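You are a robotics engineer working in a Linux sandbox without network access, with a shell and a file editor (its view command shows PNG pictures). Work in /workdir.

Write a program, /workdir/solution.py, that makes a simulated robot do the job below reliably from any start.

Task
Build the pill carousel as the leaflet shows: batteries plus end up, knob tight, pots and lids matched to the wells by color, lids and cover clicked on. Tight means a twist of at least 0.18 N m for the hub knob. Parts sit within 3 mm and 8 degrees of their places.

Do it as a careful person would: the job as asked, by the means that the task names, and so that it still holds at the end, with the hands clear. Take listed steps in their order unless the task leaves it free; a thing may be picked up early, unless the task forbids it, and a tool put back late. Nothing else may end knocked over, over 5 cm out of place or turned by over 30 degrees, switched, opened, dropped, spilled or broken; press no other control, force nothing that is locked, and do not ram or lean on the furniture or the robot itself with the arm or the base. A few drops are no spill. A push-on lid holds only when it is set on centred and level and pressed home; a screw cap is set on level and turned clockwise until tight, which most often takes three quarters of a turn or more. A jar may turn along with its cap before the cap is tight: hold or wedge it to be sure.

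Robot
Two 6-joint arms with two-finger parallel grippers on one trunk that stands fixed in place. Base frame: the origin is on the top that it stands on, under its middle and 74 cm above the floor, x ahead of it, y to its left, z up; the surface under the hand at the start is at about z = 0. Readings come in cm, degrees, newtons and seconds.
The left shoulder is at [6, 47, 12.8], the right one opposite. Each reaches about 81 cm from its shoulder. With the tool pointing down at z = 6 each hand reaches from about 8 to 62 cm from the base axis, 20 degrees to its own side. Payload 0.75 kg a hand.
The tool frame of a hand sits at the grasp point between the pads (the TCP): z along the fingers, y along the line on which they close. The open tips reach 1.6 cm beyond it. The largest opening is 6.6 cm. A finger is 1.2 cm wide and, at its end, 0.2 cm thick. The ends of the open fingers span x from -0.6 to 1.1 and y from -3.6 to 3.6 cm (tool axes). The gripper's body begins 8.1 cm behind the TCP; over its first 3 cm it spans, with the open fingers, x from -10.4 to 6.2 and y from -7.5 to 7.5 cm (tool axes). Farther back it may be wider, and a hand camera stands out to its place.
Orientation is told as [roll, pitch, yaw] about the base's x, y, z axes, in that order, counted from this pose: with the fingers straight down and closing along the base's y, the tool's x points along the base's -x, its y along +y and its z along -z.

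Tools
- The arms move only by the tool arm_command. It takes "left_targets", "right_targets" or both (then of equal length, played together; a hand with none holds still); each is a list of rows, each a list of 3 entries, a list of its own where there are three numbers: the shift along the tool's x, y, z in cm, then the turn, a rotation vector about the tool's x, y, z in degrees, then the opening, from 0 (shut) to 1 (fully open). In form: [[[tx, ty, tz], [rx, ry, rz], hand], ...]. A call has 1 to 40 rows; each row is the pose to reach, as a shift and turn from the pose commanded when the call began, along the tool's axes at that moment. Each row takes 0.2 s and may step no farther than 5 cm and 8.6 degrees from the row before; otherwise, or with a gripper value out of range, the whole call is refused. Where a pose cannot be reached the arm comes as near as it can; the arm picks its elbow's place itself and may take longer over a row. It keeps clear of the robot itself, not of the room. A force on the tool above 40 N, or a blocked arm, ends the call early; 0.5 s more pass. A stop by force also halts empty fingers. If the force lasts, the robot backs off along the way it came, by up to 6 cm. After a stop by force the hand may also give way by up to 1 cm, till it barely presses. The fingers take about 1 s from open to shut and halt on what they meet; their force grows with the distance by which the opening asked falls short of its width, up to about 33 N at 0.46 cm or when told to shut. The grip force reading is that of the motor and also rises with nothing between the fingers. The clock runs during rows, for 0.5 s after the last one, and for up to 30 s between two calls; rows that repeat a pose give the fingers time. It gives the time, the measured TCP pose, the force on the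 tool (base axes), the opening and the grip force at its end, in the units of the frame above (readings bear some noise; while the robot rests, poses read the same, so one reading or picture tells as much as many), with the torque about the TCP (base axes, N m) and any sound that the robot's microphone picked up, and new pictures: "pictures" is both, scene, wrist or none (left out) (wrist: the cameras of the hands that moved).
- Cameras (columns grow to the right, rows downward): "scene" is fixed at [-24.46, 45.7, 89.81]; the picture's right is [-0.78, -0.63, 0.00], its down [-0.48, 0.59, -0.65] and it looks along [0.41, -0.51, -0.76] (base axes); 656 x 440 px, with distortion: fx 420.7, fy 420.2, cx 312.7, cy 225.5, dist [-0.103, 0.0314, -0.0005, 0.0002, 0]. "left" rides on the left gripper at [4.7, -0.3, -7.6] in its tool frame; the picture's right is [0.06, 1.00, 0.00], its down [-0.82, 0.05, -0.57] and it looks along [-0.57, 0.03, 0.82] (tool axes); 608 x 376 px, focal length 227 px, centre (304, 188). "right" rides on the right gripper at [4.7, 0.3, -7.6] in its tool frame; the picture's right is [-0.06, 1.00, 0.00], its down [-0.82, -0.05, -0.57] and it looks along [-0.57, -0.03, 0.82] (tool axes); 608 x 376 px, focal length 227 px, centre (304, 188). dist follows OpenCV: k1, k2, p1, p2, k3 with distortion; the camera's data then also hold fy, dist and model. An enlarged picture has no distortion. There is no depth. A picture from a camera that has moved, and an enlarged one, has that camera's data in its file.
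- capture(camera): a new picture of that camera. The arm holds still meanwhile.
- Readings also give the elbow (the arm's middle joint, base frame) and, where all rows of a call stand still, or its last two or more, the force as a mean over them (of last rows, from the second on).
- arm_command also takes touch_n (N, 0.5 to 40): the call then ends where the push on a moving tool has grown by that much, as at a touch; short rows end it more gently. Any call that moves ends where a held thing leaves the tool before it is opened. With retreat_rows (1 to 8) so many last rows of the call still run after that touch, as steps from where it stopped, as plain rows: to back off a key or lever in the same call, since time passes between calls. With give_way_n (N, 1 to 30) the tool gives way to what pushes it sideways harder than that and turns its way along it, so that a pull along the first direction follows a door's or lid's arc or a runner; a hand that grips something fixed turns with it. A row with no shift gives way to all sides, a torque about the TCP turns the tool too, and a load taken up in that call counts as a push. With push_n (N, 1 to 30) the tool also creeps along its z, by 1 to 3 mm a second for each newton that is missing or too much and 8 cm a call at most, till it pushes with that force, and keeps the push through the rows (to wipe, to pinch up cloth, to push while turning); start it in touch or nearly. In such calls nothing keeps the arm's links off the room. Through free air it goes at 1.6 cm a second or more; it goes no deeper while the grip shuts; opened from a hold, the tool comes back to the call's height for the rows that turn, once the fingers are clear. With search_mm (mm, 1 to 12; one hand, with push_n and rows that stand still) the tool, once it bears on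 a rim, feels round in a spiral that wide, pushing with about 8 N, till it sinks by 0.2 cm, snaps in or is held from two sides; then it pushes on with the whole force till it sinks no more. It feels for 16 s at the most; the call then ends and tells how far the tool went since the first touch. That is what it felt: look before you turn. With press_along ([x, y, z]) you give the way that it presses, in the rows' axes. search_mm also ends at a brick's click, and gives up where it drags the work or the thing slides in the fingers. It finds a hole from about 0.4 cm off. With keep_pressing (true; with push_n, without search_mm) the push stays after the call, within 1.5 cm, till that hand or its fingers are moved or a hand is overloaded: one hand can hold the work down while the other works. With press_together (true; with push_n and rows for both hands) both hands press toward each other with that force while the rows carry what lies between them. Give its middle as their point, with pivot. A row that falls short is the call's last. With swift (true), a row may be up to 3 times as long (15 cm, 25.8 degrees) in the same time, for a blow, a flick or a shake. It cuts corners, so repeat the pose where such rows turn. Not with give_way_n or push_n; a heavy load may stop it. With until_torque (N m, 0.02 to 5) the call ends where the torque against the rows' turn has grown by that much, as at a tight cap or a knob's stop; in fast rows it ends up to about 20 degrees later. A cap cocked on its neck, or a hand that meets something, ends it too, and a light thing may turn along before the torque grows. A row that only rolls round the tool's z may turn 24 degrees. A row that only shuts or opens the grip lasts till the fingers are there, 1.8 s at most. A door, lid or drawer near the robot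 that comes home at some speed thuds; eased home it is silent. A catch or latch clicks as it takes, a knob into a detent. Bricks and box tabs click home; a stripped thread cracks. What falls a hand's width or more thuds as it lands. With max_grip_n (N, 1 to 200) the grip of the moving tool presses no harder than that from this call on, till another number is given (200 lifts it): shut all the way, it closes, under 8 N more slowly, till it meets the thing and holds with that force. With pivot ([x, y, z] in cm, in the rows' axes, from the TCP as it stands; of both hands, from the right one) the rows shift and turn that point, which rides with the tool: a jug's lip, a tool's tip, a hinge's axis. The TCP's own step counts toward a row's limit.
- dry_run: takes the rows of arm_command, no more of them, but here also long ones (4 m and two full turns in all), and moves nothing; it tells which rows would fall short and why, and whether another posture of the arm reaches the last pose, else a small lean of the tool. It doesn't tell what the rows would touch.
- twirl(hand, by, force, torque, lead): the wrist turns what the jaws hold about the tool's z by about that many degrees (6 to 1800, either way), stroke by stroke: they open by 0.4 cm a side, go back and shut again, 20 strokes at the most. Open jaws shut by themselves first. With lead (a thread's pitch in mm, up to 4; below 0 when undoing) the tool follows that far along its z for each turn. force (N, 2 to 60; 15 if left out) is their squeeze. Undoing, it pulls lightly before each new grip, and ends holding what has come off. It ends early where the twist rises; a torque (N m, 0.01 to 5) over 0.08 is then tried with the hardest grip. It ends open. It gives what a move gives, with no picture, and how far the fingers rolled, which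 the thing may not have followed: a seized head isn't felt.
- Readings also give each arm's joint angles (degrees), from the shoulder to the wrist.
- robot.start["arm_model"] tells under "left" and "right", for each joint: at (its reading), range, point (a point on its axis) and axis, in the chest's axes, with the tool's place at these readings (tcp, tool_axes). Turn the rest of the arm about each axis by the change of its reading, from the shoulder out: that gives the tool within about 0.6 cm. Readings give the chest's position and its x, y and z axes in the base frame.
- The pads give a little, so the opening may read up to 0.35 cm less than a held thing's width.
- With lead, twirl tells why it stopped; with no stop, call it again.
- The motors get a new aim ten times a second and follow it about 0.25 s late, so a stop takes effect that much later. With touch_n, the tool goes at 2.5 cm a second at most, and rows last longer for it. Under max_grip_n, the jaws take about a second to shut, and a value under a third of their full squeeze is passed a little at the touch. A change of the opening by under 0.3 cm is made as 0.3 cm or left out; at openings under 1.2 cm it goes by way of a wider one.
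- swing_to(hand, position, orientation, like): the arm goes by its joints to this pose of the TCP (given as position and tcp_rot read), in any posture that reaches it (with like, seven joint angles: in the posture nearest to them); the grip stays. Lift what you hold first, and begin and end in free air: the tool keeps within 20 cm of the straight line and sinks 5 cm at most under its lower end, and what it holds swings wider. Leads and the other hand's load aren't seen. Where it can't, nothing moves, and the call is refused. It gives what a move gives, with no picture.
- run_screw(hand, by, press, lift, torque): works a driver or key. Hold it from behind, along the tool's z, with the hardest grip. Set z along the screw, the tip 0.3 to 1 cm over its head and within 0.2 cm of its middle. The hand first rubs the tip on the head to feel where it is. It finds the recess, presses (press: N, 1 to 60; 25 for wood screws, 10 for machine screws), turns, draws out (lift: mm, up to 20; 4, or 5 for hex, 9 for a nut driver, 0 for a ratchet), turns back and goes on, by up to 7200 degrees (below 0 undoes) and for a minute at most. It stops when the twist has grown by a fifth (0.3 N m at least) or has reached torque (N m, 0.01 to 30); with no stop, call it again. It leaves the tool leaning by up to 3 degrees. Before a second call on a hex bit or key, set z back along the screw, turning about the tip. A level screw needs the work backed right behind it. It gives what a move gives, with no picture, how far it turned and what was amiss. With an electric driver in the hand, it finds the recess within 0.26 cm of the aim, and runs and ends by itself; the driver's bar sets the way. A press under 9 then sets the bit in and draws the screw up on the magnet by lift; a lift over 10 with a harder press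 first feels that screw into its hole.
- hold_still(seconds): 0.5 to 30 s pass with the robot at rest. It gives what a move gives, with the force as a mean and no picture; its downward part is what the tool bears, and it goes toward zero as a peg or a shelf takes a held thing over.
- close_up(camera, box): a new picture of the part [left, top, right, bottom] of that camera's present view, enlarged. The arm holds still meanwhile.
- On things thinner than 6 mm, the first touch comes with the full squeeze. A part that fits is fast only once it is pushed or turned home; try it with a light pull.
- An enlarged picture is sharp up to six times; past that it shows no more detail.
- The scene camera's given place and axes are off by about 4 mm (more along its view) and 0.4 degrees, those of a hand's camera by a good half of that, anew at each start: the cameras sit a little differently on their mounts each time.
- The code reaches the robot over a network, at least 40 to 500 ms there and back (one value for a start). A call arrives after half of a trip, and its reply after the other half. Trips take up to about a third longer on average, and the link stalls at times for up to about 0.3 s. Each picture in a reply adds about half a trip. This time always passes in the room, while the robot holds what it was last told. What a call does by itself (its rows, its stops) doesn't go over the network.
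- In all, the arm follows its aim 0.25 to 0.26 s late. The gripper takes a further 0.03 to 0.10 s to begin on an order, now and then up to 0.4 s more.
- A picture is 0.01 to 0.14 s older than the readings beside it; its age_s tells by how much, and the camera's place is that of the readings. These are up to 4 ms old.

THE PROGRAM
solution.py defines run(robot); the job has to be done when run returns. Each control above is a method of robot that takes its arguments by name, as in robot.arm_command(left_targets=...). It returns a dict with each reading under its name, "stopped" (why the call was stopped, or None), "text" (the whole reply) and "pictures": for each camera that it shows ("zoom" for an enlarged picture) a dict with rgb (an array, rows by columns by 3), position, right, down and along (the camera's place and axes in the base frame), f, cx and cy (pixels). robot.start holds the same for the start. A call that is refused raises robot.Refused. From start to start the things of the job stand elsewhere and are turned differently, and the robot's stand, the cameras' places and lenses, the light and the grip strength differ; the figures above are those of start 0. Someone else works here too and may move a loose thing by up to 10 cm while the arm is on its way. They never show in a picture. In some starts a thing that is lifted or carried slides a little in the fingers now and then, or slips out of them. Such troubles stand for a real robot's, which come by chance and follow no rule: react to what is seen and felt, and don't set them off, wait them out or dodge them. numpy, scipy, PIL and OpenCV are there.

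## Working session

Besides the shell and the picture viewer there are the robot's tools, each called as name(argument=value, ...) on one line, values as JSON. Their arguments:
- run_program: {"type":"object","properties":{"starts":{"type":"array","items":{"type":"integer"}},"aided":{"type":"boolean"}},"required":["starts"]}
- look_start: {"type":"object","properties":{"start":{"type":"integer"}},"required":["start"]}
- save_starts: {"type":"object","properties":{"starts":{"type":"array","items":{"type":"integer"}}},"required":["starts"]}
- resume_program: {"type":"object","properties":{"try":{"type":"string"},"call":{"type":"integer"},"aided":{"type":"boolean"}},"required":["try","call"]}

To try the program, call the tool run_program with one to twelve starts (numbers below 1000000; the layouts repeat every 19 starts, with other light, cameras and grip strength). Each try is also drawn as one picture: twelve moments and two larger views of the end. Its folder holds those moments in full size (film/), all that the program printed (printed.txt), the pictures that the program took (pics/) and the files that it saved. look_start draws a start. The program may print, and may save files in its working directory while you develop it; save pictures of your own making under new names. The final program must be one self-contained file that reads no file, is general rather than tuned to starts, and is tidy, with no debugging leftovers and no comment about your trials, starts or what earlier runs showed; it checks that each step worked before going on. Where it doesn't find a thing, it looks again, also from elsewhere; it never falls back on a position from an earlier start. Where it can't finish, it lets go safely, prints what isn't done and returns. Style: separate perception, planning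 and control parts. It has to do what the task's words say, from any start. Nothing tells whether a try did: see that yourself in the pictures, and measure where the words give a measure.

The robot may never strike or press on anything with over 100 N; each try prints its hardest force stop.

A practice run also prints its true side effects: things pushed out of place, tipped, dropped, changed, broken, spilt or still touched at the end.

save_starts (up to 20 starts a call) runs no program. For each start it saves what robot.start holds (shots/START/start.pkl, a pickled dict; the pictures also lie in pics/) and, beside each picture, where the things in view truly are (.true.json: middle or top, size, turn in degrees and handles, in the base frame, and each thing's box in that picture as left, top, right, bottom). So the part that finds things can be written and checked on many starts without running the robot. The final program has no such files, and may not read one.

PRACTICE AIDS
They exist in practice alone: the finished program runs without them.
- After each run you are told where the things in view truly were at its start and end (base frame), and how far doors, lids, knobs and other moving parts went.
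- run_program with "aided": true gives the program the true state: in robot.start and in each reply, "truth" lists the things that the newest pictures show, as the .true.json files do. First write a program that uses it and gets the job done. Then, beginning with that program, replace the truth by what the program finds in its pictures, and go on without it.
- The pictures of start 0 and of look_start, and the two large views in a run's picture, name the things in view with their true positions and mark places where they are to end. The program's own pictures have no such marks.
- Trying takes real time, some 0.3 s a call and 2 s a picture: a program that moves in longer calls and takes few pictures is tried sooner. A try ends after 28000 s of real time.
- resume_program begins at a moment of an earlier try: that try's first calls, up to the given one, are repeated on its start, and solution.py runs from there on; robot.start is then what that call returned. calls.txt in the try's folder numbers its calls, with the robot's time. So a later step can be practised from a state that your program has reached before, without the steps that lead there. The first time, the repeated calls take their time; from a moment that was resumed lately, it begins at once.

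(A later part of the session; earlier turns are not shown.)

View /workdir/view/a.png

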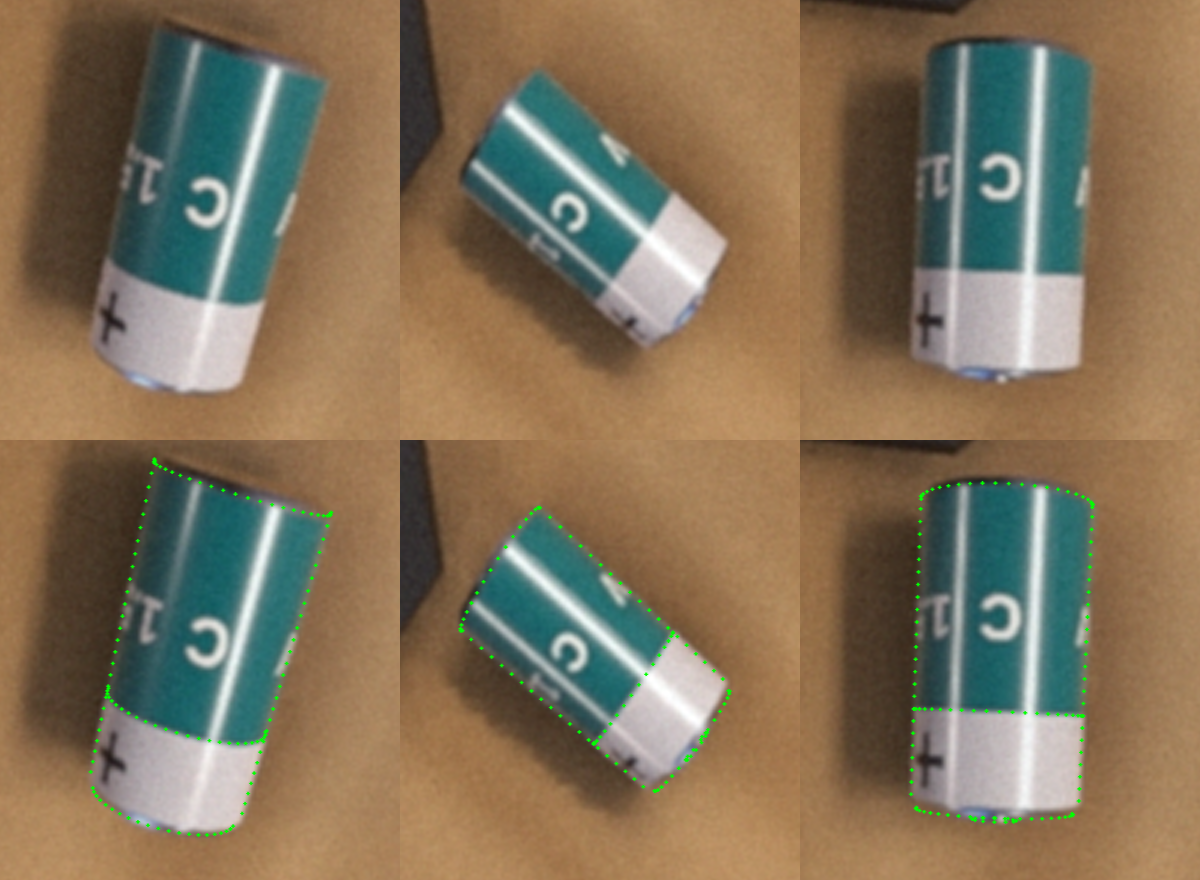

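```bash
cd /workdir && ls && ls src tools runs && wc -l src/*.py && cat tools/build.py && cat tools/harness.py
```

```text
bak
exp
pics
runs
shots
solution.py
src
start0
tools
view
runs:
002_start0
003_start13
004_start14
005_start14
006_start0
006_start1
006_start2
006_start3
006_start4
006_start5
006_start6
006_start7
006_start8
006_start9
007_start13
007_start14
007_start16
007_start17
008_start14
009_start0
010_start14
011_start14
012_start14
013_start1
013_start22
013_start43
014_start1
014_start22
015_start14
015_start2
015_start6
016_start6
017_start24
017_start27
017_start30
017_start35

src:
a_geometry.py
b_robot.py
c_parts.py
d_fit.py
e_belief.py
f_sight.py
g_plan.py
h_control.py
i_job.py

tools:
build.py
bundle.py
cover.py
d1.py
d2.py
d3.py
d5.py
d6.py
dev.py
dips.py
ed.py
harness.py
k1.py
knoblog.py
lags.py
m1.py
m2.py
mock.py
mont.py
old
pics.py
px.py
s2.py
s3.py
s4.py
s5.py
s6.py
s7.py
s8.py
s9.py
sysid.py
worlds.py
   206 src/a_geometry.py
   115 src/b_robot.py
   128 src/c_parts.py
   278 src/d_fit.py
   102 src/e_belief.py
   252 src/f_sight.py
   262 src/g_plan.py
   198 src/h_control.py
   526 src/i_job.py
  2067 total
"""build.py final | build.py dev [experiment.py] [run:call]"""
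import sys, glob, re
text=''.join(open(f).read() for f in sorted(glob.glob('/workdir/src/*.py')))
if sys.argv[1]=='final':
    text=''.join(l for l in text.splitlines(True) if not l.rstrip().endswith('#dev'))
else:
    text="import os; os.environ['OMP_NUM_THREADS']=os.environ['OPENBLAS_NUM_THREADS']='1'\n"+text.replace('def run(robot):','def _main(robot):')+open('/workdir/tools/harness.py').read()
    for f in sys.argv[2:]:
        if ':' in f: text+='\nRESUME = (%r, %s)\n'%tuple(f.split(':'))
        else: text+='\n\n'+open(f).read()
compile(text,'solution','exec'); open('/workdir/solution.py','w').write(text); print(len(text.splitlines()),'lines')


# ---------------------------------------------------------------- development harness
import pickle as _pickle, time as _time, traceback as _traceback, os as _os
np.set_printoptions(precision=2, suppress=True, linewidth=200)


class _Recorder:
    def __init__(self, robot):
        self._robot, self.start, self.Refused = robot, robot.start, robot.Refused
        self.log, self.pictures, self.clock = [('start', {}, self._strip(robot.start))], 0, _time.time()
        self.file = open('notes.txt', 'w')

    def _strip(self, reply):
        kept = dict(reply)
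        kept['pictures'] = {k: {a: b for a, b in v.items() if a != 'rgb'} for k, v in (reply.get('pictures') or {}).items()}
        return kept

    def __getattr__(self, name):
        def call(**arguments):
            try:
                reply = getattr(self._robot, name)(**arguments)
            except self.Refused as error:
                self.log.append((name, arguments, {'refused': str(error)}))
                note('REFUSED', name, error)
                raise
            self.log.append((name, arguments, self._strip(reply)))
            self.pictures += bool(reply.get('pictures'))
            if reply.get('stopped'):
                note('STOPPED', reply['stopped'])
            return reply
        return call

    def save(self):
        _pickle.dump(self.log, open('log.pkl', 'wb'))


_REC = None


def note(*words):
    if _REC is not None:
        words = [f'{w:.2f}' if isinstance(w, float) else str(w) for w in words]
        print(f'[{len(_REC.log) - 1} p{_REC.pictures} {_time.time() - _REC.clock:.0f}s]', *words, file=_REC.file, flush=True)


def run(robot):
    global _REC
    _REC = _Recorder(robot)
    try:
        _main(_REC)
    except Exception:
        note(_traceback.format_exc())
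        print('CRASH', _traceback.format_exc()[-150:])
    finally:
        note('END cpu', _time.process_time())
        _REC.save()


RESUME = None


def checkpoint(job, name):
    world = job.world
    index = lambda p: None if p is None else world.parts.index(p)
    state = dict(mean=world.belief.mean, spread=world.belief.spread, parked=job.parked, move=job.move and dict(vars(job.move), take=vars(job.move.take), leave=vars(job.move.leave)),
                 hold=world.hold and dict(vars(world.hold), part=index(world.hold.part)),
                 slots={k if isinstance(k, str) else index(k): v for k, v in world.belief.slots.items()},
                 parts=[{k: index(v) if k == 'carrier' else v for k, v in vars(p).items() if k != 'kind'} for p in world.parts],
                 arms={h: {k: v for k, v in vars(a).items() if k not in ('link', 'belief')} for h, a in job.arms.items()})
    number = len(_REC.log) - 1 + (RESUME[1] if RESUME else 0)
    _pickle.dump(state, open(f'ck_{number}.pkl', 'wb'))
    note('CHECKPOINT', number, name)


def restore(job):
    if RESUME:
        state, world = _pickle.load(open(f'/workdir/runs/{RESUME[0]}/ck_{RESUME[1]}.pkl', 'rb')), job.world
        world.belief.mean, world.belief.spread, job.parked = state['mean'], state['spread'], state['parked']
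        world.belief.slots = {k if isinstance(k, str) else world.parts[k]: v for k, v in state['slots'].items()}
        for part, values in zip(world.parts, state['parts']):
            vars(part).update(values)
            part.carrier = None if values.get('carrier') is None else world.parts[values['carrier']]
        h, m = state.get('hold'), state['move']
        world.hold = h and Hold(**dict(h, part=world.parts[h['part']]))
        job.move = m and Move(**dict(m, take=Grasp(**m['take']), leave=Grasp(**m['leave'])))
        for hand, values in state['arms'].items():
            vars(job.arms[hand]).update(values)
        first = _pickle.load(open(f'/workdir/shots/{int(RESUME[0].split("start")[1].split("_")[0]) % 19}/start.pkl', 'rb'))
        job.eyes.lenses = {source: View(picture) for source, picture in first['pictures'].items()}
```

```bash
cd /workdir && cat src/a_geometry.py src/b_robot.py src/c_parts.py
```

```text
import contextlib
import itertools
import math
import re
from dataclasses import dataclass

import cv2
import numpy as np
from scipy.optimize import linear_sum_assignment
from scipy.spatial import ConvexHull
from scipy.spatial.transform import Rotation

# ======================================================================================
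# Geometry. Lengths are in cm, angles in degrees, poses are 4 x 4 matrices.
# ======================================================================================

UP = np.array([0.0, 0.0, 1.0])
UPRIGHT = np.eye(4)
TOOL_DOWN = np.diag([-1.0, 1.0, -1.0])


def pose(rotation=None, position=None):
    matrix = np.eye(4)
    if rotation is not None:
        matrix[:3, :3] = rotation
    if position is not None:
        matrix[:3, 3] = position
    return matrix


def inverse(frame):
    return pose(frame[:3, :3].T, -frame[:3, :3].T @ frame[:3, 3])


def carry(frame, points):
    return np.asarray(points, float) @ frame[:3, :3].T + frame[:3, 3]


def turn(vector):
    return Rotation.from_rotvec(vector, degrees=True).as_matrix()


def turn_vector(rotation):
    return Rotation.from_matrix(rotation).as_rotvec(degrees=True)


def turn_between(a, b):
    """The smallest rotation that takes direction a to direction b."""
    axis = np.cross(a, b)
    size = np.linalg.norm(axis)
    if size < 1e-9:
        return np.eye(3) if a @ b > 0 else turn([180, 0, 0])
    return turn(axis / size * math.degrees(math.atan2(size, a @ b)))


def standing(x, y, z=0.0, yaw=0.0):
    return pose(turn([0, 0, yaw]), [x, y, z])


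def shifted(frame, shift):
    return pose(frame[:3, :3], frame[:3, 3] + shift)


def spun(frame, angle):
    """A pose turned about the upright through its origin."""
    return pose(turn([0, 0, angle]) @ frame[:3, :3], frame[:3, 3])


def heading(vector):
    return math.degrees(math.atan2(vector[1], vector[0]))


def is_lying(frame):
    return abs(frame[2, 2]) < 0.7


def yaw_of(frame):
    return heading(frame[:3, 2 if is_lying(frame) else 0])


def tilt_of(frame):
    return angle_between(frame[:3, 2], UP)


def angle_between(a, b):
    return math.degrees(math.atan2(np.linalg.norm(np.cross(a, b)), np.dot(a, b)))


def wrap(angle, period=360.0):
    return (angle + period / 2) % period - period / 2


def unit(vector):
    return vector / np.linalg.norm(vector, axis=-1, keepdims=True)


def distance(a, b):
    """How far apart two poses are, seen from above."""
    return float(np.linalg.norm(a[:2, 3] - b[:2, 3]))


def angle_apart(a, b):
    return float(np.linalg.norm(turn_vector(b[:3, :3] @ a[:3, :3].T)))


def between(a, b, share):
    return pose(turn(share * turn_vector(b[:3, :3] @ a[:3, :3].T)) @ a[:3, :3], a[:3, 3] + share * (b[:3, 3] - a[:3, 3]))


def steps_between(a, b, stride, swing=8.0):
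    """Poses in a straight line after a, up to and with b, no more than `stride` cm and `swing` degrees apart."""
    count = max(1, math.ceil(max(np.linalg.norm(b[:3, 3] - a[:3, 3]) / stride, angle_apart(a, b) / swing)))
    return [between(a, b, k / count) for k in range(1, count + 1)]


class Shape:
    """A part as upright tubes and convex blocks, with the edges that show in a picture."""

    def __init__(self):
        self.rings, self.walls, self.lines, self.tubes, self.hulls = [], [], [], [], []

    def ring(self, radius, z, at=(0, 0)):
        self.rings.append((*at, radius, z))
        return self

    def wall(self, radius, low, high, at=(0, 0)):
        self.walls.append((*at, radius, low, high))
        return self

    def line(self, a, b):
        self.lines.append((np.array(a, float), np.array(b, float)))
        return self

    def solid_tube(self, inner, outer, low, high, at=(0, 0)):
        self.tubes.append((*at, inner, outer, low, high))
        return self

    def solid_hull(self, corners):
        self.hulls.append(np.unique(ConvexHull(corners).equations.round(6), axis=0))
        return self

    def solid_box(self, low, high):
        return self.solid_hull(list(itertools.product(*zip(low, high))))

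    def tube(self, inner, outer, low, high, at=(0, 0)):
        self.solid_tube(inner, outer, low, high, at).wall(outer, low, high, at)
        self.ring(outer, low, at).ring(outer, high, at)
        return self.ring(inner, high, at) if inner else self

    def box(self, low, high):
        corners = list(itertools.product(*zip(low, high)))
        for a, b in itertools.combinations(corners, 2):
            if sum(i != j for i, j in zip(a, b)) == 1:
                self.line(a, b)
        return self.solid_box(low, high)

    def edges(self, eye, step):
        """Points along the edges, about a step apart, and the edges' directions there."""
        points, directions = [], []
        for x, y, radius, z in self.rings:
            a = np.linspace(0, 2 * np.pi, max(12, int(2 * np.pi * radius / step)), endpoint=False)
            points.append(np.c_[x + radius * np.cos(a), y + radius * np.sin(a), np.full(len(a), z)])
            directions.append(np.c_[-np.sin(a), np.cos(a), np.zeros(len(a))])
        lines = list(self.lines)
        for x, y, radius, low, high in self.walls:
            away = math.hypot(eye[0] - x, eye[1] - y)
            for side in (-1, 1) if away > 1.3 * radius else ():
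                a = math.atan2(eye[1] - y, eye[0] - x) + side * math.acos(radius / away)
                foot = np.array([x + radius * math.cos(a), y + radius * math.sin(a), 0])
                lines.append((foot + low * UP, foot + high * UP))
        for a, b in lines:
            count = max(1, int(np.linalg.norm(b - a) / step))
            points.append(a + np.outer((np.arange(count) + 0.5) / count, b - a))
            directions.append(np.tile(unit(b - a), (count, 1)))
        return np.vstack(points), np.vstack(directions)

    def hides(self, points, eye, margin=-0.02):
        """Which points the solids, grown by the margin, hide from the eye."""
        rays = eye - points
        rays[np.abs(rays) < 1e-9] = 1e-9
        hidden = np.zeros(len(points), bool)
        for x, y, inner, outer, low, high in self.tubes:
            ends = (np.array([[low - margin], [high + margin]]) - points[:, 2]) / rays[:, 2]
            first, last = np.clip(ends.min(0), 0, 1), np.clip(ends.max(0), 0, 1)
            start, way = points[:, :2] - (x, y), rays[:, :2]
            nearest = np.clip(-(start * way).sum(1) / (way * way).sum(1), first, last)
            away = [np.linalg.norm(start + way * t[:, None], axis=1) for t in (nearest, first, last)]
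            hidden |= (last > first) & (away[0] < outer + margin) & (np.maximum(away[1], away[2]) > inner - margin)
        for planes in self.hulls:
            slope = rays @ planes[:, :3].T + 1e-12
            crossing = (margin - points @ planes[:, :3].T - planes[:, 3]) / slope
            hidden |= np.where(slope > 0, crossing, 1).min(1, initial=1) > np.where(slope < 0, crossing, 0).max(1, initial=0)
        return hidden

    def distances(self, points):
        """How far the points are from the solids; below zero inside them."""
        nearest = np.full(len(points), np.inf)
        for x, y, inner, outer, low, high in self.tubes:
            away = np.hypot(points[:, 0] - x, points[:, 1] - y)
            across = np.maximum(away - outer, inner - away) if inner else away - outer
            along = np.maximum(points[:, 2] - high, low - points[:, 2])
            outside = np.hypot(np.maximum(across, 0), np.maximum(along, 0))
            nearest = np.minimum(nearest, outside + np.minimum(np.maximum(across, along), 0))
        for planes in self.hulls:
            nearest = np.minimum(nearest, (points @ planes[:, :3].T + planes[:, 3]).max(1))
        return nearest


# ======================================================================================
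# The robot's build.
# ======================================================================================

SIDES = {'left': 1, 'right': -1}
UPPER_ARM, FOREARM, HAND = np.array([6.0, 0.0, 30.0]), 30.0, 19.97
JOINT_RANGE = np.array([[-175, 175], [-104, 70], [2, 178], [-175, 175], [-105, 126], [-175, 175]], float)
WIDEST, TIP = 6.6, 1.7
MOUNTS = {'left': pose(turn([-28.07, -26.45, 83.65]), [4.70, -0.28, -7.555]),
          'right': pose(turn([-26.88, -28.53, 90.22]), [4.70, 0.28, -7.555])}


def shoulder(hand):
    return np.array([6.0, 47.0 * SIDES[hand], 12.8])


def spin(axis, angle):
    c, s = math.cos(math.radians(angle)), math.sin(math.radians(angle))
    i, j = (axis + 1) % 3, (axis + 2) % 3
    matrix = np.eye(3)
    matrix[i, i], matrix[i, j], matrix[j, i], matrix[j, j] = c, -s, s, c
    return matrix


def arm_links(hand, joints):
    """The elbow, the wrist and the tool's pose at these six joint angles."""
    side = SIDES[hand]
    axes = spin(2, -side * joints[0]) @ spin(1, joints[1])
    elbow = shoulder(hand) + axes @ UPPER_ARM
    axes = axes @ spin(1, joints[2] - 90)
    wrist = elbow + FOREARM * axes[:, 0]
    axes = axes @ spin(0, -side * joints[3]) @ spin(1, joints[4]) @ spin(0, -side * joints[5])
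    return elbow, wrist, pose(axes @ spin(1, 90), wrist + HAND * axes[:, 0])


def tool_at(hand, joints):
    return arm_links(hand, joints)[2]


def stretch(hand, tool):
    """How far the wrist is from the shoulder."""
    return float(np.linalg.norm(tool[:3, 3] - HAND * tool[:3, 2] - shoulder(hand)))


def joints_for(hand, tool):
    """The joint angles, elbow up, that bring the tool to this pose or as near as the arm's length allows."""
    side, upper = SIDES[hand], np.linalg.norm(UPPER_ARM)
    wrist = tool[:3, 3] - HAND * tool[:3, 2] - shoulder(hand)
    out, span = math.hypot(wrist[0], wrist[1]), np.linalg.norm(wrist)
    rise = math.atan2(out, wrist[2]) - math.acos(np.clip((upper ** 2 + span ** 2 - FOREARM ** 2) / (2 * upper * span), -1, 1))
    drop = math.degrees(math.atan2(upper * math.cos(rise) - wrist[2], out - upper * math.sin(rise)))
    lift = math.degrees(rise - math.atan2(UPPER_ARM[0], UPPER_ARM[2]))
    m = (spin(2, heading(wrist)) @ spin(1, drop)).T @ tool[:3, :3] @ spin(1, -90)
    roll, pitch, twist = np.degrees([math.atan2(m[1, 0], -m[2, 0]), math.acos(np.clip(m[0, 0], -1, 1)),
                                     math.atan2(m[0, 1], m[0, 2])])
    return np.array([-side * heading(wrist), lift, drop + 90 - lift, -side * roll, pitch, -side * twist])


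def gravity_load(hand, joints):
    """Roughly, the share of the arm's weight that twists each joint."""
    elbow, wrist, tool = arm_links(hand, joints)
    out = np.array([math.cos(math.radians(joints[0])), -SIDES[hand] * math.sin(math.radians(joints[0])), 0])
    upper, fore, grip = (elbow - shoulder(hand)) @ out, (wrist - elbow) @ out, (tool[:3, 3] - wrist) @ out
    return np.array([0, 2.1 * upper + 1.2 * fore + 0.4 * grip, 1.2 * fore + 0.4 * grip, 0, 0.4 * grip, 0]) / 30


def pointing(yaw, lean=0.0):
    """The tool's axes with the fingers leaning away from the camera's side."""
    return spin(2, yaw) @ spin(1, -lean) @ TOOL_DOWN


def lowest_tip(tool):
    """The point of the shut fingers, in the tool's axes, that touches a level top first."""
    return np.array([0.3 - 0.55 * np.clip(tool[2, 0] / 0.09, -1, 1), 0, TIP - 0.05])


def fingers_shape(gap):
    """The two fingers and their slides, a little generous, in the tool's axes."""
    wedge = np.array([[0.9, 0, 1.95], [-0.2, 0, 1.95], [0.9, 0.3, 1.95], [-0.2, 0.3, 1.95], [1.9, 0.3, -3], [1.9, 2.6, -3],
                      [-3.7, 0.7, -5.1], [-3.7, 2.6, -5.1], [0, 0.7, -6], [1.9, 2.6, -6]])
    slide = np.array([[x, y, z] for x, z in [(1.8, -2.9), (2.9, -3.6), (3.4, -5), (3, -6.2), (-3.7, -6.2), (-3.7, -5.1)]
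                      for y in (0.7, 4.4)])
    shape = Shape()
    for side, corners in itertools.product((-1, 1), (wedge, slide)):
        shape.solid_hull((corners + [0, gap / 2, 0]) * [1, side, 1])
    return shape


def hand_points(gap):
    """Points on the hand's surface in the tool's axes, and how much room each one needs."""
    points = []
    for back in (0, 0.4, 0.8, 1.3, 1.9, 2.6, 3.4, 4.4):
        for x in np.linspace(-0.4 - 0.5 * back, 0.9 + 0.2 * back, 5):
            points += [(x, gap / 2 + y, TIP - back) for y in (0, 0.22 + 0.45 * back)]
    points += [(x, gap / 2 + y, z) for x, z in ((-3.7, -5.1), (-1, -3.6), (1.8, -2.9), (3.2, -4), (3.2, -7), (-3.7, -7))
               for y in (0.5, 1.8, 3.1, 4.4)]
    points += [(x, -y, z) for x, y, z in points]
    points += itertools.product(np.linspace(-10.4, 6.2, 9), np.linspace(-7.5, 7.5, 9), [-8.1])
    points += [(x, y, z) for x in (-10.4, -2, 7.5) for y in (-7.5, 0, 7.5) for z in (-11, -15, -20)]
    points += itertools.product((4, 6.5), (-2, 0, 2), [-7])
    points = np.array(points)
    return points, np.clip(0.1 + 0.07 * (TIP - points[:, 2]), 0.1, 0.9)


def fixtures_shape():
    """The robot's mast and the feet of its arms."""
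    shape = Shape().solid_tube(0, 5.4, 0, 4.5).solid_tube(0, 3.8, 0, 11).solid_tube(0, 5.3, 0, 60, (-4, 0))
    for hand in SIDES:
        shape.solid_tube(0, 10.2, 0, 1.2, shoulder(hand)[:2]).solid_tube(0, 6.8, 0, 16, shoulder(hand)[:2])
    return shape


FIXTURES = fixtures_shape()


# ======================================================================================
# The parts. Each has its origin in the middle of its underside; the base has it under the pin.
# ======================================================================================

COLOURS = ('red', 'orange', 'yellow', 'green', 'blue', 'purple', 'pink')
WELLS = {colour: 6.4 * spin(2, -90 - k * 360 / 7)[:2, 0] for k, colour in enumerate(COLOURS)}
CELL_HOLES = ((13.72, -1.9), (13.72, 1.9))
DECK, HOLDER_TOP, PIN_TOP, WELL_FLOOR, WELL_RIM = 2.2, 4.39, 7.0, 0.35, 1.6


def circle(radius, z, at=(0, 0), count=24):
    a = np.linspace(0, 2 * np.pi, count, endpoint=False)
    return np.c_[at[0] + radius * np.cos(a), at[1] + radius * np.sin(a), np.full(count, z)]


def base_shape():
    shape = Shape().solid_tube(0, 10.29, 0, DECK).ring(10.3, 1.79).ring(10.3, DECK).ring(10.3, 0)
    shape.solid_box([8, -5, 0], [16.7, 5, DECK]).solid_box([-4.4, -13.5, 0], [4.4, -8, DECK])
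    shape.box([11.73, -4, DECK], [15.72, 4, HOLDER_TOP])
    shape.solid_tube(0, 0.39, DECK, PIN_TOP).wall(0.39, DECK, 6.0).ring(0.39, DECK)
    for hole in CELL_HOLES:
        shape.ring(1.367, HOLDER_TOP, hole)
    for y in (-12.9, -10.92):
        shape.line([-3.6, y, DECK], [0.2, y, DECK])
    for x in (-3.92, 0.5):
        shape.line([x, -12.6, DECK], [x, -11.2, DECK])
    return shape


def wheel_shape():
    shape = Shape().solid_tube(0.95, 9.8, 0, WELL_FLOOR).ring(9.8, WELL_FLOOR).tube(0.95, 1.58, WELL_FLOOR, 3.6)
    for well in WELLS.values():
        shape.tube(2.03, 2.25, WELL_FLOOR, WELL_RIM, well).ring(2.03, WELL_FLOOR, well)
    return shape


def capped(radius, shoulder_z, top_radius, height, hem=0.0):
    """A drum whose flat top is a little narrower than its wall."""
    shape = Shape().solid_tube(0, radius, 0, shoulder_z).solid_tube(0, top_radius, 0, height)
    return shape.wall(radius, hem, shoulder_z).ring(radius, hem).ring(top_radius, height)


def leaflet_shape():
    """The folded card, with the origin in the middle of its front foot and x pointing behind it."""
    face = [(0, -21, 0), (0, 21, 0), (15, 21, 26), (15, -21, 26)]
    shape = Shape().solid_hull(face + [(19, -21, 0), (19, 21, 0)])
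    for a, b in zip(face, face[1:] + face[:1]):
        shape.line(a, b)
    return shape


@dataclass(eq=False, repr=False)
class Kind:
    name: str
    shape: Shape
    radius: float
    height: float
    skin: np.ndarray
    period: float = 0.0
    width: float = 0.0
    bite: float = 0.0
    tilt_doubt: float = 0.8
    size_doubt: float = 0.008
    least_merit: float = 0.55
    topples: bool = False

    @property
    def lying(self):
        return pose(turn([0, 90, 0]), [-self.height / 2, 0, self.radius])

    @property
    def attitudes(self):
        return (UPRIGHT, self.lying) if self.topples else (UPRIGHT,)


BASE = Kind('base', base_shape(), 10.3, PIN_TOP, circle(7, DECK), period=360, tilt_doubt=0.3, size_doubt=0.003,
            least_merit=0.5)
WHEEL = Kind('wheel', wheel_shape(), 9.8, 3.6, circle(3.2, WELL_FLOOR), period=360 / 7, width=3.16, bite=1.8,
             tilt_doubt=0.3, size_doubt=0.002, least_merit=0.5)
COVER = Kind('cover', Shape().box([-2.355, -4.36, 0], [2.355, 4.36, 4.47]), 5.0, 4.47, circle(1.8, 4.47), period=180,
             width=4.71, bite=2.0)
BATTERY = Kind('battery', capped(1.3, 4.7, 1.22, 4.83, 0.12).ring(1.3, 3.3).ring(0.34, 4.97), 1.3, 5.0,
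               np.r_[circle(0.8, 4.84), circle(1.3, 4.0)], width=2.6, bite=2.0, least_merit=0.52, topples=True)
BUSHING = Kind('bushing', Shape().tube(0.54, 0.9, 0, 3.8), 0.9, 3.8, np.r_[circle(0.72, 3.8), circle(0.9, 2.5)],
               width=1.8, bite=1.8, topples=True)
KNOB = Kind('knob', capped(1.71, 1.32, 1.62, 1.66), 1.72, 1.9, circle(1.2, 1.8), width=3.42, bite=1.5)
POT = Kind('pot', Shape().solid_tube(1.58, 1.87, 0, 3.38).solid_tube(0, 1.8, 0, 0.3).wall(1.87, 0.5, 3.38).ring(1.87, 3.38)
           .ring(1.58, 3.38).ring(1.82, 0), 1.9, 3.38, np.r_[circle(1.73, 3.38), circle(1.87, 2.5), circle(1.58, 2.7)],
           width=3.75, bite=1.6, topples=True)
LID = Kind('lid', capped(2.22, 0.95, 2.09, 1.25).ring(2.22, 0.82), 2.25, 1.25, np.r_[circle(1.85, 1.25), circle(2.22, 0.5)],
           width=4.42, bite=0.95)
LEAFLET = Kind('leaflet', leaflet_shape(), 28.0, 26.0, np.array([[15 * s, y, 26 * s] for s in (0.2, 0.5, 0.8) for y in range(-18, 19, 4)]),
               period=360, least_merit=0.4)


@dataclass(eq=False, repr=False)
class Part:
    """`state` is one of lost, loose, held and fitted; `attitude` is the pose on the carrier apart from x, y and yaw."""
    kind: Kind
    colour: str = ''
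    state: str = 'lost'
    carrier: 'Part' = None
    attitude: np.ndarray = None

    def __str__(self):
        return f'{self.colour} {self.kind.name}'.strip()

    @property
    def stack(self):
        """This part and all those that carry it."""
        return [self, *self.carrier.stack] if self.carrier else [self]


@dataclass
class Seat:
    """Where a part belongs on its carrier.

    The part passes over everything at the height `clear` above it and has to be in line within `tolerance` at `mouth`.
    The `marks` are the parts by which the camera finds the seat.
    """
    carrier: Part
    offset: np.ndarray
    clear: float
    mouth: float
    tolerance: float
    marks: tuple
```

```bash
cd /workdir && cat src/d_fit.py src/e_belief.py
```

```text
# ======================================================================================
# Perception: fitting a shape's edges to a picture.
# ======================================================================================

TABLE_DEPTH, TABLE_SIDE = 72.0, 72.0
VAGUE, RESTING, FIRM = (6, 6, 6, 2, 2, 2), (1.5, 1.5, 4, 1.5, 1.5, 0.4), (0.6, 0.6, 2, 0.3, 0.3, 0.15)


class View:
    """A picture without distortion, and the camera that took it."""

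    def __init__(self, picture, source=None, gap=None):
        self.source, self.gap = source, gap
        self.rgb = np.ascontiguousarray(picture['rgb'])
        self.f, self.centre = picture['f'], np.array([picture['cx'], picture['cy']])
        self.height, self.width = self.rgb.shape[:2]
        axes = np.array([picture['right'], picture['down'], picture['along']], float).T
        self.read_camera = pose(Rotation.from_matrix(axes).as_matrix(), picture['position'])
        self.camera = self.read_camera
        self.lab = cv2.cvtColor(self.rgb.astype(np.float32) / 255, cv2.COLOR_RGB2Lab)
        self.smooth = cv2.GaussianBlur(self.lab, (0, 0), 0.8)
        self.blockers = []
        self._edge_maps = {}

    @property
    def eye(self):
        return self.camera[:3, 3]

    def project(self, points):
        local = carry(inverse(self.camera), points)
        return self.centre + self.f * local[..., :2] / np.maximum(local[..., 2:], 0.1)

    def rays(self, pixels):
        flat = (np.asarray(pixels, float) - self.centre) / self.f
        return np.concatenate([flat, np.ones_like(flat[..., :1])], -1) @ self.camera[:3, :3].T

    def on_level(self, pixels, z):
        rays = self.rays(pixels)
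        return self.eye + rays * (z - self.eye[2]) / np.minimum(rays[..., 2:], -1e-3)

    def inside(self, pixels, border=2):
        return np.all((pixels > border) & (pixels < np.array([self.width, self.height]) - border), -1)

    def pixel_size(self, point):
        return max(carry(inverse(self.camera), point)[2], 1.0) / self.f

    def sample(self, image, pixels):
        grid = (np.asarray(pixels) - 0.5).astype(np.float32).reshape(len(pixels), -1, 2)
        values = cv2.remap(image, grid, None, cv2.INTER_LINEAR, borderMode=cv2.BORDER_REPLICATE)
        return values.reshape(*np.shape(pixels)[:-1], *image.shape[2:])

    def shows(self, points, others=()):
        """Which points lie in the picture and behind none of the (shape, pose) pairs."""
        seen = self.inside(self.project(points))
        for shape, frame in itertools.chain(self.blockers, others):
            if seen.any():
                back = inverse(frame)
                seen[seen] = ~shape.hides(carry(back, points[seen]), carry(back, self.eye), 0.08)
        return seen

    def edge_maps(self, scale):
        """For each of eight directions, how strong an edge runs that way within `scale` pixels."""
        if scale not in self._edge_maps:
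            small = cv2.resize(self.lab, None, fx=1 / scale, fy=1 / scale, interpolation=cv2.INTER_AREA)
            small = cv2.GaussianBlur(small, (0, 0), 0.6)
            gx, gy = (cv2.Sobel(small, cv2.CV_32F, *order) / 8 for order in ((1, 0), (0, 1)))
            xx, yy, xy = (gx * gx).sum(2), (gy * gy).sum(2), (gx * gy).sum(2)
            power = np.sqrt((xx - yy) ** 2 + 4 * xy ** 2)
            normal = 0.5 * np.arctan2(2 * xy, xx - yy)
            strength = power / (power + 9)
            maps = [strength * np.exp(4 * (np.cos(2 * (normal - k * np.pi / 8)) - 1)) for k in range(8)]
            maps = [cv2.GaussianBlur(m.astype(np.float32), (0, 0), 0.7) for m in maps]
            maps = [m - 0.7 * cv2.blur(m, (11, 11)) for m in maps]
            self._edge_maps[scale] = np.pad(np.array(maps), ((0, 0), (1, 1), (1, 1)))
        return self._edge_maps[scale]

    def edge_strength(self, x, y, depth, directions, scale):
        """The edge maps at points that are given in the camera's axes."""
        maps, zoom = self.edge_maps(scale), np.float32(self.f / scale) / np.maximum(depth, np.float32(0.1))
        columns = np.clip(np.float32(self.centre[0] / scale + 1) + x * zoom, 0, maps.shape[2] - 1).astype(np.int32)
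        rows = np.clip(np.float32(self.centre[1] / scale + 1) + y * zoom, 0, maps.shape[1] - 1).astype(np.int32)
        return maps[directions, rows, columns]

    def has_edges(self, points, pixels):
        """Which points are in sight and have a fair share of edges within so many pixels."""
        strong = (self.edge_maps(2).max(0) > 0.2).astype(np.float32)
        size = int(pixels * 1.3) | 1
        near = cv2.blur(strong, (size, size)) * size
        return self.shows(points) & (self.sample(near, self.project(points) / 2 + 1) > 2.5)


class Fit:
    """A pose, the share of the shape's visible edges that the picture bears out, and the pose's information."""

    def __init__(self, frame, support=0.0, count=0, information=None):
        self.pose, self.support, self.count, self.information = frame, support, count, information


def visible_edges(view, shape, frame, others=(), spacing=4.0):
    """The shape's edge points that the view shows, their pixels and the edges' normals in the picture."""
    eye = carry(inverse(frame), view.eye)
    local, along = shape.edges(eye, max(spacing * view.pixel_size(frame[:3, 3]), 0.05))
    keep = ~shape.hides(local, eye)
    keep[keep] = view.shows(carry(frame, local[keep]), others)
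    local, along = local[keep], along[keep]
    pixels = view.project(carry(frame, local))
    tangents = unit(view.project(carry(frame, local + 0.01 * along)) - pixels + 1e-12)
    return local, pixels, np.c_[-tangents[:, 1], tangents[:, 0]]


def edge_candidates(view, pixels, normals, reach):
    """Along each normal: where edges of that direction lie and how much each one counts."""
    steps = np.arange(-reach - 1, reach + 1.01, 0.5)
    line = pixels[:, None] + steps[None, :, None] * normals[:, None]
    aside = np.c_[normals[:, 1], -normals[:, 0]][:, None]
    left, middle, right = (view.sample(view.smooth, line + k * aside) for k in (-1.2, 0, 1.2))
    profile = (left + middle + right) / 3
    across = np.linalg.norm(profile[:, 2:] - profile[:, :-2], axis=2)
    along = np.linalg.norm(right - left, axis=2)[:, 1:-1] / 2.4
    before, peak, after = across[:, :-2], across[:, 1:-1], across[:, 2:]
    is_edge = (peak > before) & (peak >= after) & (peak > 1.0) & (along[:, 1:-1] < 0.5 * peak + 0.3)
    offsets = steps[2:-2] + 0.25 * (before - after) / np.minimum(before - 2 * peak + after, -1e-6)
    return np.where(is_edge, offsets, 0), is_edge * peak ** 2 / (peak ** 2 + 6)


def refine(view, shape, frame, slack, others=(), reach=5.0, prior=None):
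    """Pull the shape's edges onto the picture's.

    `slack` holds the standard deviations (three turns, three shifts, base axes) of the pose about `prior`.
    """
    prior = frame if prior is None else prior
    stiffness = np.diag(1 / np.square(slack))
    support, count, information = 0.0, 0, np.zeros((6, 6))
    grain = max(1.0, 0.025 / view.pixel_size(frame[:3, 3]))
    for width in grain * np.geomspace(reach / 2, 0.6, 6):
        local, pixels, normals = visible_edges(view, shape, frame, others)
        count = len(local)
        if count < 10:
            return Fit(frame)
        offsets, weights = edge_candidates(view, pixels, normals, math.ceil(3 * width))
        for _ in range(3):
            points = carry(frame, local)
            now = view.project(points)
            misses = offsets - ((now - pixels) * normals).sum(1)[:, None]
            likely = weights * np.exp(-0.5 * (misses / width) ** 2)
            total = likely.sum(1)
            miss = (likely * misses).sum(1) / np.maximum(total, 1e-9)
            trust = weights.max(1) * total / (total + 0.15)
            pull = np.stack([((view.project(points + 1e-3 * axis) - now) * normals).sum(1) for axis in np.eye(3)], 1) / 1e-3
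            jacobian = np.c_[np.radians(np.cross(points - frame[:3, 3], pull)), pull]
            information = jacobian.T @ (jacobian * trust[:, None]) / (1 + width) ** 2
            strain = np.r_[turn_vector(frame[:3, :3] @ prior[:3, :3].T), frame[:3, 3] - prior[:3, 3]]
            step = np.linalg.solve(information + stiffness,
                                   jacobian.T @ (trust * miss) / (1 + width) ** 2 - stiffness @ strain)
            frame = pose(turn(step[:3]) @ frame[:3, :3], frame[:3, 3] + step[3:])
        support = float((weights * np.exp(-0.5 * (misses / (0.9 * grain)) ** 2)).max(1).mean())
    return Fit(frame, support, count, information)


def sweep(view, shape, frame, radius, others=(), keep=3):
    """The best matches of the shape within `radius` cm of its pose, across the line of sight."""
    middle = frame[:3, 3]
    sight = unit(middle - view.eye)
    span = np.linalg.norm(middle - view.eye)
    pixel = view.pixel_size(middle)
    scale = int(np.clip(round(radius / pixel / 25), 1, 4))
    local, pixels, normals = visible_edges(view, shape, frame, others, 2.5 * scale)
    if len(local) < 10:
        return []
    chosen = np.linspace(0, len(local) - 1, min(len(local), 250)).astype(int)
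    bins = np.round(np.arctan2(normals[chosen, 1], normals[chosen, 0]) * 8 / np.pi).astype(int) % 8
    side = unit(np.cross(view.camera[:3, 1], sight))
    steps = np.arange(-radius, radius + 1e-6, scale * pixel)
    grid = np.stack(np.meshgrid(steps, steps), -1).reshape(-1, 2)
    swings = turn(np.degrees(grid / span) @ np.array([side, np.cross(sight, side)]))
    seen = (view.camera[:3, :3].T @ swings).astype(np.float32) @ (carry(frame, local[chosen]) - view.eye).T.astype(np.float32)
    scores = view.edge_strength(seen[:, 0], seen[:, 1], seen[:, 2], bins, scale).mean(1).reshape(len(steps), len(steps))
    peaks = np.flatnonzero(scores >= cv2.dilate(scores, np.ones((5, 5))))
    best = peaks[np.argsort(-scores.flat[peaks])[:keep]]
    return [(scores.flat[k], pose(swings[k] @ frame[:3, :3], view.eye + swings[k] @ (middle - view.eye)), scale)
            for k in best]


def match(view, shape, frames, radius, slack, others=()):
    """The best fit of the shape within `radius` cm of any of these poses."""
    starts = sorted(((*start, frame) for frame in frames for start in sweep(view, shape, frame, radius, others)),
                    key=lambda start: -start[0])
    fits = [polish(view, shape, start, scale, slack, others, frame) for score, start, scale, frame in starts[:3]
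            if score > 0.7 * starts[0][0]]
    return max(fits, key=lambda fit: fit.support, default=Fit(frames[0]))


def polish(view, shape, frame, scale, slack, others=(), prior=None):
    prior = frame if prior is None else prior
    rough = refine(view, shape, frame, slack, others, 2.5 * scale + 2, prior)
    return refine(view, shape, rough.pose, slack, others, 3.0, prior)


def verify(view, shape, frame, others=(), strays=(), margin=0.07):
    """A fit that keeps close to the pose unless a free one is better by the margin, and whether it did keep close.

    If neither is good, free ones are also begun from the stray poses; these must be better by twice the margin.
    """
    firm = match(view, shape, [frame], 0.5, FIRM, others)
    free = polish(view, shape, firm.pose, 1, VAGUE, others)
    if len(strays) and max(firm.support, free.support) < 0.55:
        stray = match(view, shape, strays, 1.0, VAGUE, others)
        free = stray if stray.support > max(firm.support + 2 * margin, free.support) else free
    note('     verify firm', firm.support, 'free', free.support)  #dev
    return (free, False) if free.support > firm.support + margin else (firm, True)


def share_in_sight(view, shape, frame, others=()):
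    """How much shows of those edges that face the camera."""
    eye = carry(inverse(frame), view.eye)
    local, _ = shape.edges(eye, 0.5)
    return float(view.shows(carry(frame, local[~shape.hides(local, eye)]), others).mean())


def comb(view, kind, attitude, is_free, keep):
    """The best matches of a resting part anywhere on the free table."""
    tile, period = max(8.0, 1.5 * kind.radius), 360 if is_lying(attitude) else kind.period or 1
    found = []
    for x, y in itertools.product(np.arange(tile / 2, TABLE_DEPTH, tile), np.arange(tile / 2 - TABLE_SIDE, TABLE_SIDE, tile)):
        middle = np.array([x, y, attitude[2, 3]])
        pixel = view.pixel_size(middle)
        if not 8 < kind.radius / pixel < view.width or not view.inside(view.project(middle), -0.7 * tile / pixel):
            continue
        scale = int(np.clip(kind.radius / pixel / 15, 2, 5))
        steps = np.arange(-tile / 2, tile / 2, scale * pixel)
        shifts = np.c_[np.stack(np.meshgrid(steps, steps), -1).reshape(-1, 2), np.zeros(len(steps) ** 2)]
        likely = is_free(middle + shifts) & view.has_edges(middle + shifts + UP * kind.height / 2, kind.radius / pixel)
        for yaw in np.arange(0, period, max(3.0, min(12.0, 60 * scale * pixel / kind.radius))) if likely.any() else ():
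            frame = standing(x, y, 0, yaw) @ attitude
            if kind is LEAFLET and (abs(wrap(yaw)) > 45 or x < 30):
                continue
            scores = np.zeros((len(steps), len(steps)), np.float32)
            scores.flat[likely] = match_scores(view, kind.shape, frame, shifts[likely], scale)
            peaks = np.flatnonzero((scores >= cv2.dilate(scores, np.ones((7, 7)))) & (scores > 0.12))
            found += [(scores.flat[k], shifted(frame, shifts[k]), scale) for k in peaks[np.argsort(-scores.flat[peaks])[:3]]]
    best = []
    for _, frame, scale in sorted(found, key=lambda match: -match[0]):
        if len(best) < keep and all(distance(frame, other) > 1.5 or abs(wrap(yaw_of(frame) - yaw_of(other))) > 25 for other, _ in best):
            best.append((frame, scale))
    return best


def match_scores(view, shape, frame, shifts, scale):
    """How well the picture's edges match the shape's, for each shift of its pose."""
    eye = carry(inverse(frame), view.eye)
    local, along = shape.edges(eye, 2.5 * scale * view.pixel_size(frame[:3, 3]))
    chosen = np.flatnonzero(~shape.hides(local, eye))
    chosen = chosen[::1 + len(chosen) // 100]
    if not len(chosen):
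        return 0
    points = carry(frame, local[chosen])
    tangents = view.project(points + 0.01 * along[chosen] @ frame[:3, :3].T) - view.project(points)
    bins = np.round(np.arctan2(tangents[:, 0], -tangents[:, 1]) * 8 / np.pi).astype(int) % 8
    seen = (shifts @ view.camera[:3, :3]).astype(np.float32)[:, None] + carry(inverse(view.camera), points).astype(np.float32)
    return view.edge_strength(seen[..., 0], seen[..., 1], seen[..., 2], bins, scale).mean(1)


def tint(view, points, others=()):
    """Hue, saturation and brightness of the more colourful half of these points, or None if too few show."""
    points = points[view.shows(points, others)]
    if len(points) < 4:
        return None
    rgb = view.sample(view.rgb, view.project(points)).astype(np.float32) / 255
    saturation = np.ptp(rgb, axis=1) / (rgb.max(1) + 0.1)
    middle = np.median(rgb[saturation >= np.median(saturation)], axis=0)
    return cv2.cvtColor(middle[None, None], cv2.COLOR_RGB2HSV)[0, 0]


def skin_tint(view, kind, frame, others=()):
    skin = kind.skin[~kind.shape.hides(kind.skin, carry(inverse(frame), view.eye))]
    return tint(view, carry(frame, skin), others)


# ======================================================================================
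# Perception: one Kalman filter for the arms' errors, the cameras' mounts and the parts' places.
# ======================================================================================

GATE = 7.0


class Belief:
    """An arm's state is its joints' offsets and sag and its camera's turn and shift; a part's is x, y, yaw."""

    ARM_DOUBT = [1.0, 1.0, 1.0, 2.5, 2.5, 4.0] + [0, 0.3, 0.3, 0, 0.8, 0] + [0.2] * 3 + [0.17] * 3
    SCENE_DOUBT = [0.35] * 3 + [0.5] * 3

    def __init__(self):
        self.mean, self.spread, self.slots = np.zeros(0), np.zeros((0, 0)), {}
        for hand in SIDES:
            self.reset(hand, np.zeros(len(self.ARM_DOUBT)), self.ARM_DOUBT)
        self.reset('scene', np.zeros(6), self.SCENE_DOUBT)

    def reset(self, key, mean, doubt):
        if key not in self.slots:
            self.slots[key] = np.arange(len(mean)) + len(self.mean)
            self.mean, self.spread = np.pad(self.mean, (0, len(mean))), np.pad(self.spread, (0, len(mean)))
        slot = self.slots[key]
        self.mean[slot] = mean
        self.spread[slot] = self.spread[:, slot] = 0
        self.loosen(key, doubt)

    def loosen(self, key, doubt):
        self.spread[self.slots[key], self.slots[key]] += np.square(doubt)

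    def state(self, key):
        return self.mean[self.slots[key]]

    def joint_error(self, hand, joints):
        state = self.state(hand)
        return state[:6] + state[6:12] * gravity_load(hand, joints)

    def true_tool(self, hand, read):
        joints = joints_for(hand, read)
        return tool_at(hand, joints + self.joint_error(hand, joints)) @ inverse(tool_at(hand, joints)) @ read

    def read_joints(self, hand, tool):
        joints = joints_for(hand, tool)
        return joints - self.joint_error(hand, joints)

    def mount(self, hand):
        state = self.state(hand)
        return pose(turn(state[12:15]) @ MOUNTS[hand][:3, :3], MOUNTS[hand][:3, 3] + state[15:])

    def camera(self, source, read_camera):
        if source in SIDES:
            return self.true_tool(source, read_camera @ inverse(MOUNTS[source])) @ self.mount(source)
        state = self.state(source)
        return pose(turn(state[:3]) @ read_camera[:3, :3], read_camera[:3, 3] + state[3:])

    def place(self, part, frame, doubt=1.0, carrier=None):
        """Start afresh on a part that rests at this pose; from now on it moves with its carrier, if it has one."""
        frame = inverse(self.pose_of(carrier)) @ frame if carrier else frame
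        part.carrier, part.attitude = carrier, inverse(standing(*frame[:2, 3], 0, yaw_of(frame))) @ frame
        self.reset(part, [*frame[:2, 3], yaw_of(frame)], [doubt, doubt, 10 * doubt])

    def pose_of(self, part):
        x, y, yaw = self.state(part)
        return (self.pose_of(part.carrier) if part.carrier else UPRIGHT) @ standing(x, y, 0, yaw) @ part.attitude

    def unsettle(self, part, shift):
        """Allow that a part's stack has shifted by about so much, and that its members have moved within their play."""
        for member in part.stack:
            self.loosen(member, [0.03, 0.03, 0.8] if member.carrier else [shift, shift, 0.15 + shift])

    def update(self, keys, expect, fit, noise):
        """Take in a fitted pose unless it is too surprising; returns by how many deviations it was."""
        def miss():
            expected = expect()
            return np.r_[turn_vector(fit.pose[:3, :3] @ expected[:3, :3].T), fit.pose[:3, 3] - expected[:3, 3]]

        residual, jacobian = miss(), np.zeros((6, len(self.mean)))
        for index in np.concatenate([self.slots[key] for key in keys]):
            self.mean[index] += 1e-3
            jacobian[:, index] = (residual - miss()) / 1e-3
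            self.mean[index] -= 1e-3
        noise = noise + 4 * np.linalg.inv(fit.information + 1e-5 * np.eye(6))
        weight = np.linalg.inv(jacobian @ self.spread @ jacobian.T + noise)
        surprise = math.sqrt(residual @ weight @ residual)
        if surprise < GATE:
            gain = self.spread @ jacobian.T @ weight / max(1.0, surprise / 4) ** 2
            self.mean += gain @ residual
            self.spread -= gain @ jacobian @ self.spread
            self.spread = (self.spread + self.spread.T) / 2
        return surprise

    def see(self, view, part, fit):
        """Take in a resting part's fit in a view; returns how surprising it was."""
        sight = fit.pose[:3, 3] - view.eye
        noise = np.diag([part.kind.tilt_doubt ** 2] * 3 + [0.02 ** 2] * 3)
        noise[3:, 3:] += np.outer(sight, sight) * part.kind.size_doubt ** 2
        assumed = view.camera
        return self.update((view.source, *part.stack), lambda: assumed @ inverse(
            self.camera(view.source, view.read_camera)) @ self.pose_of(part), fit, noise)
```

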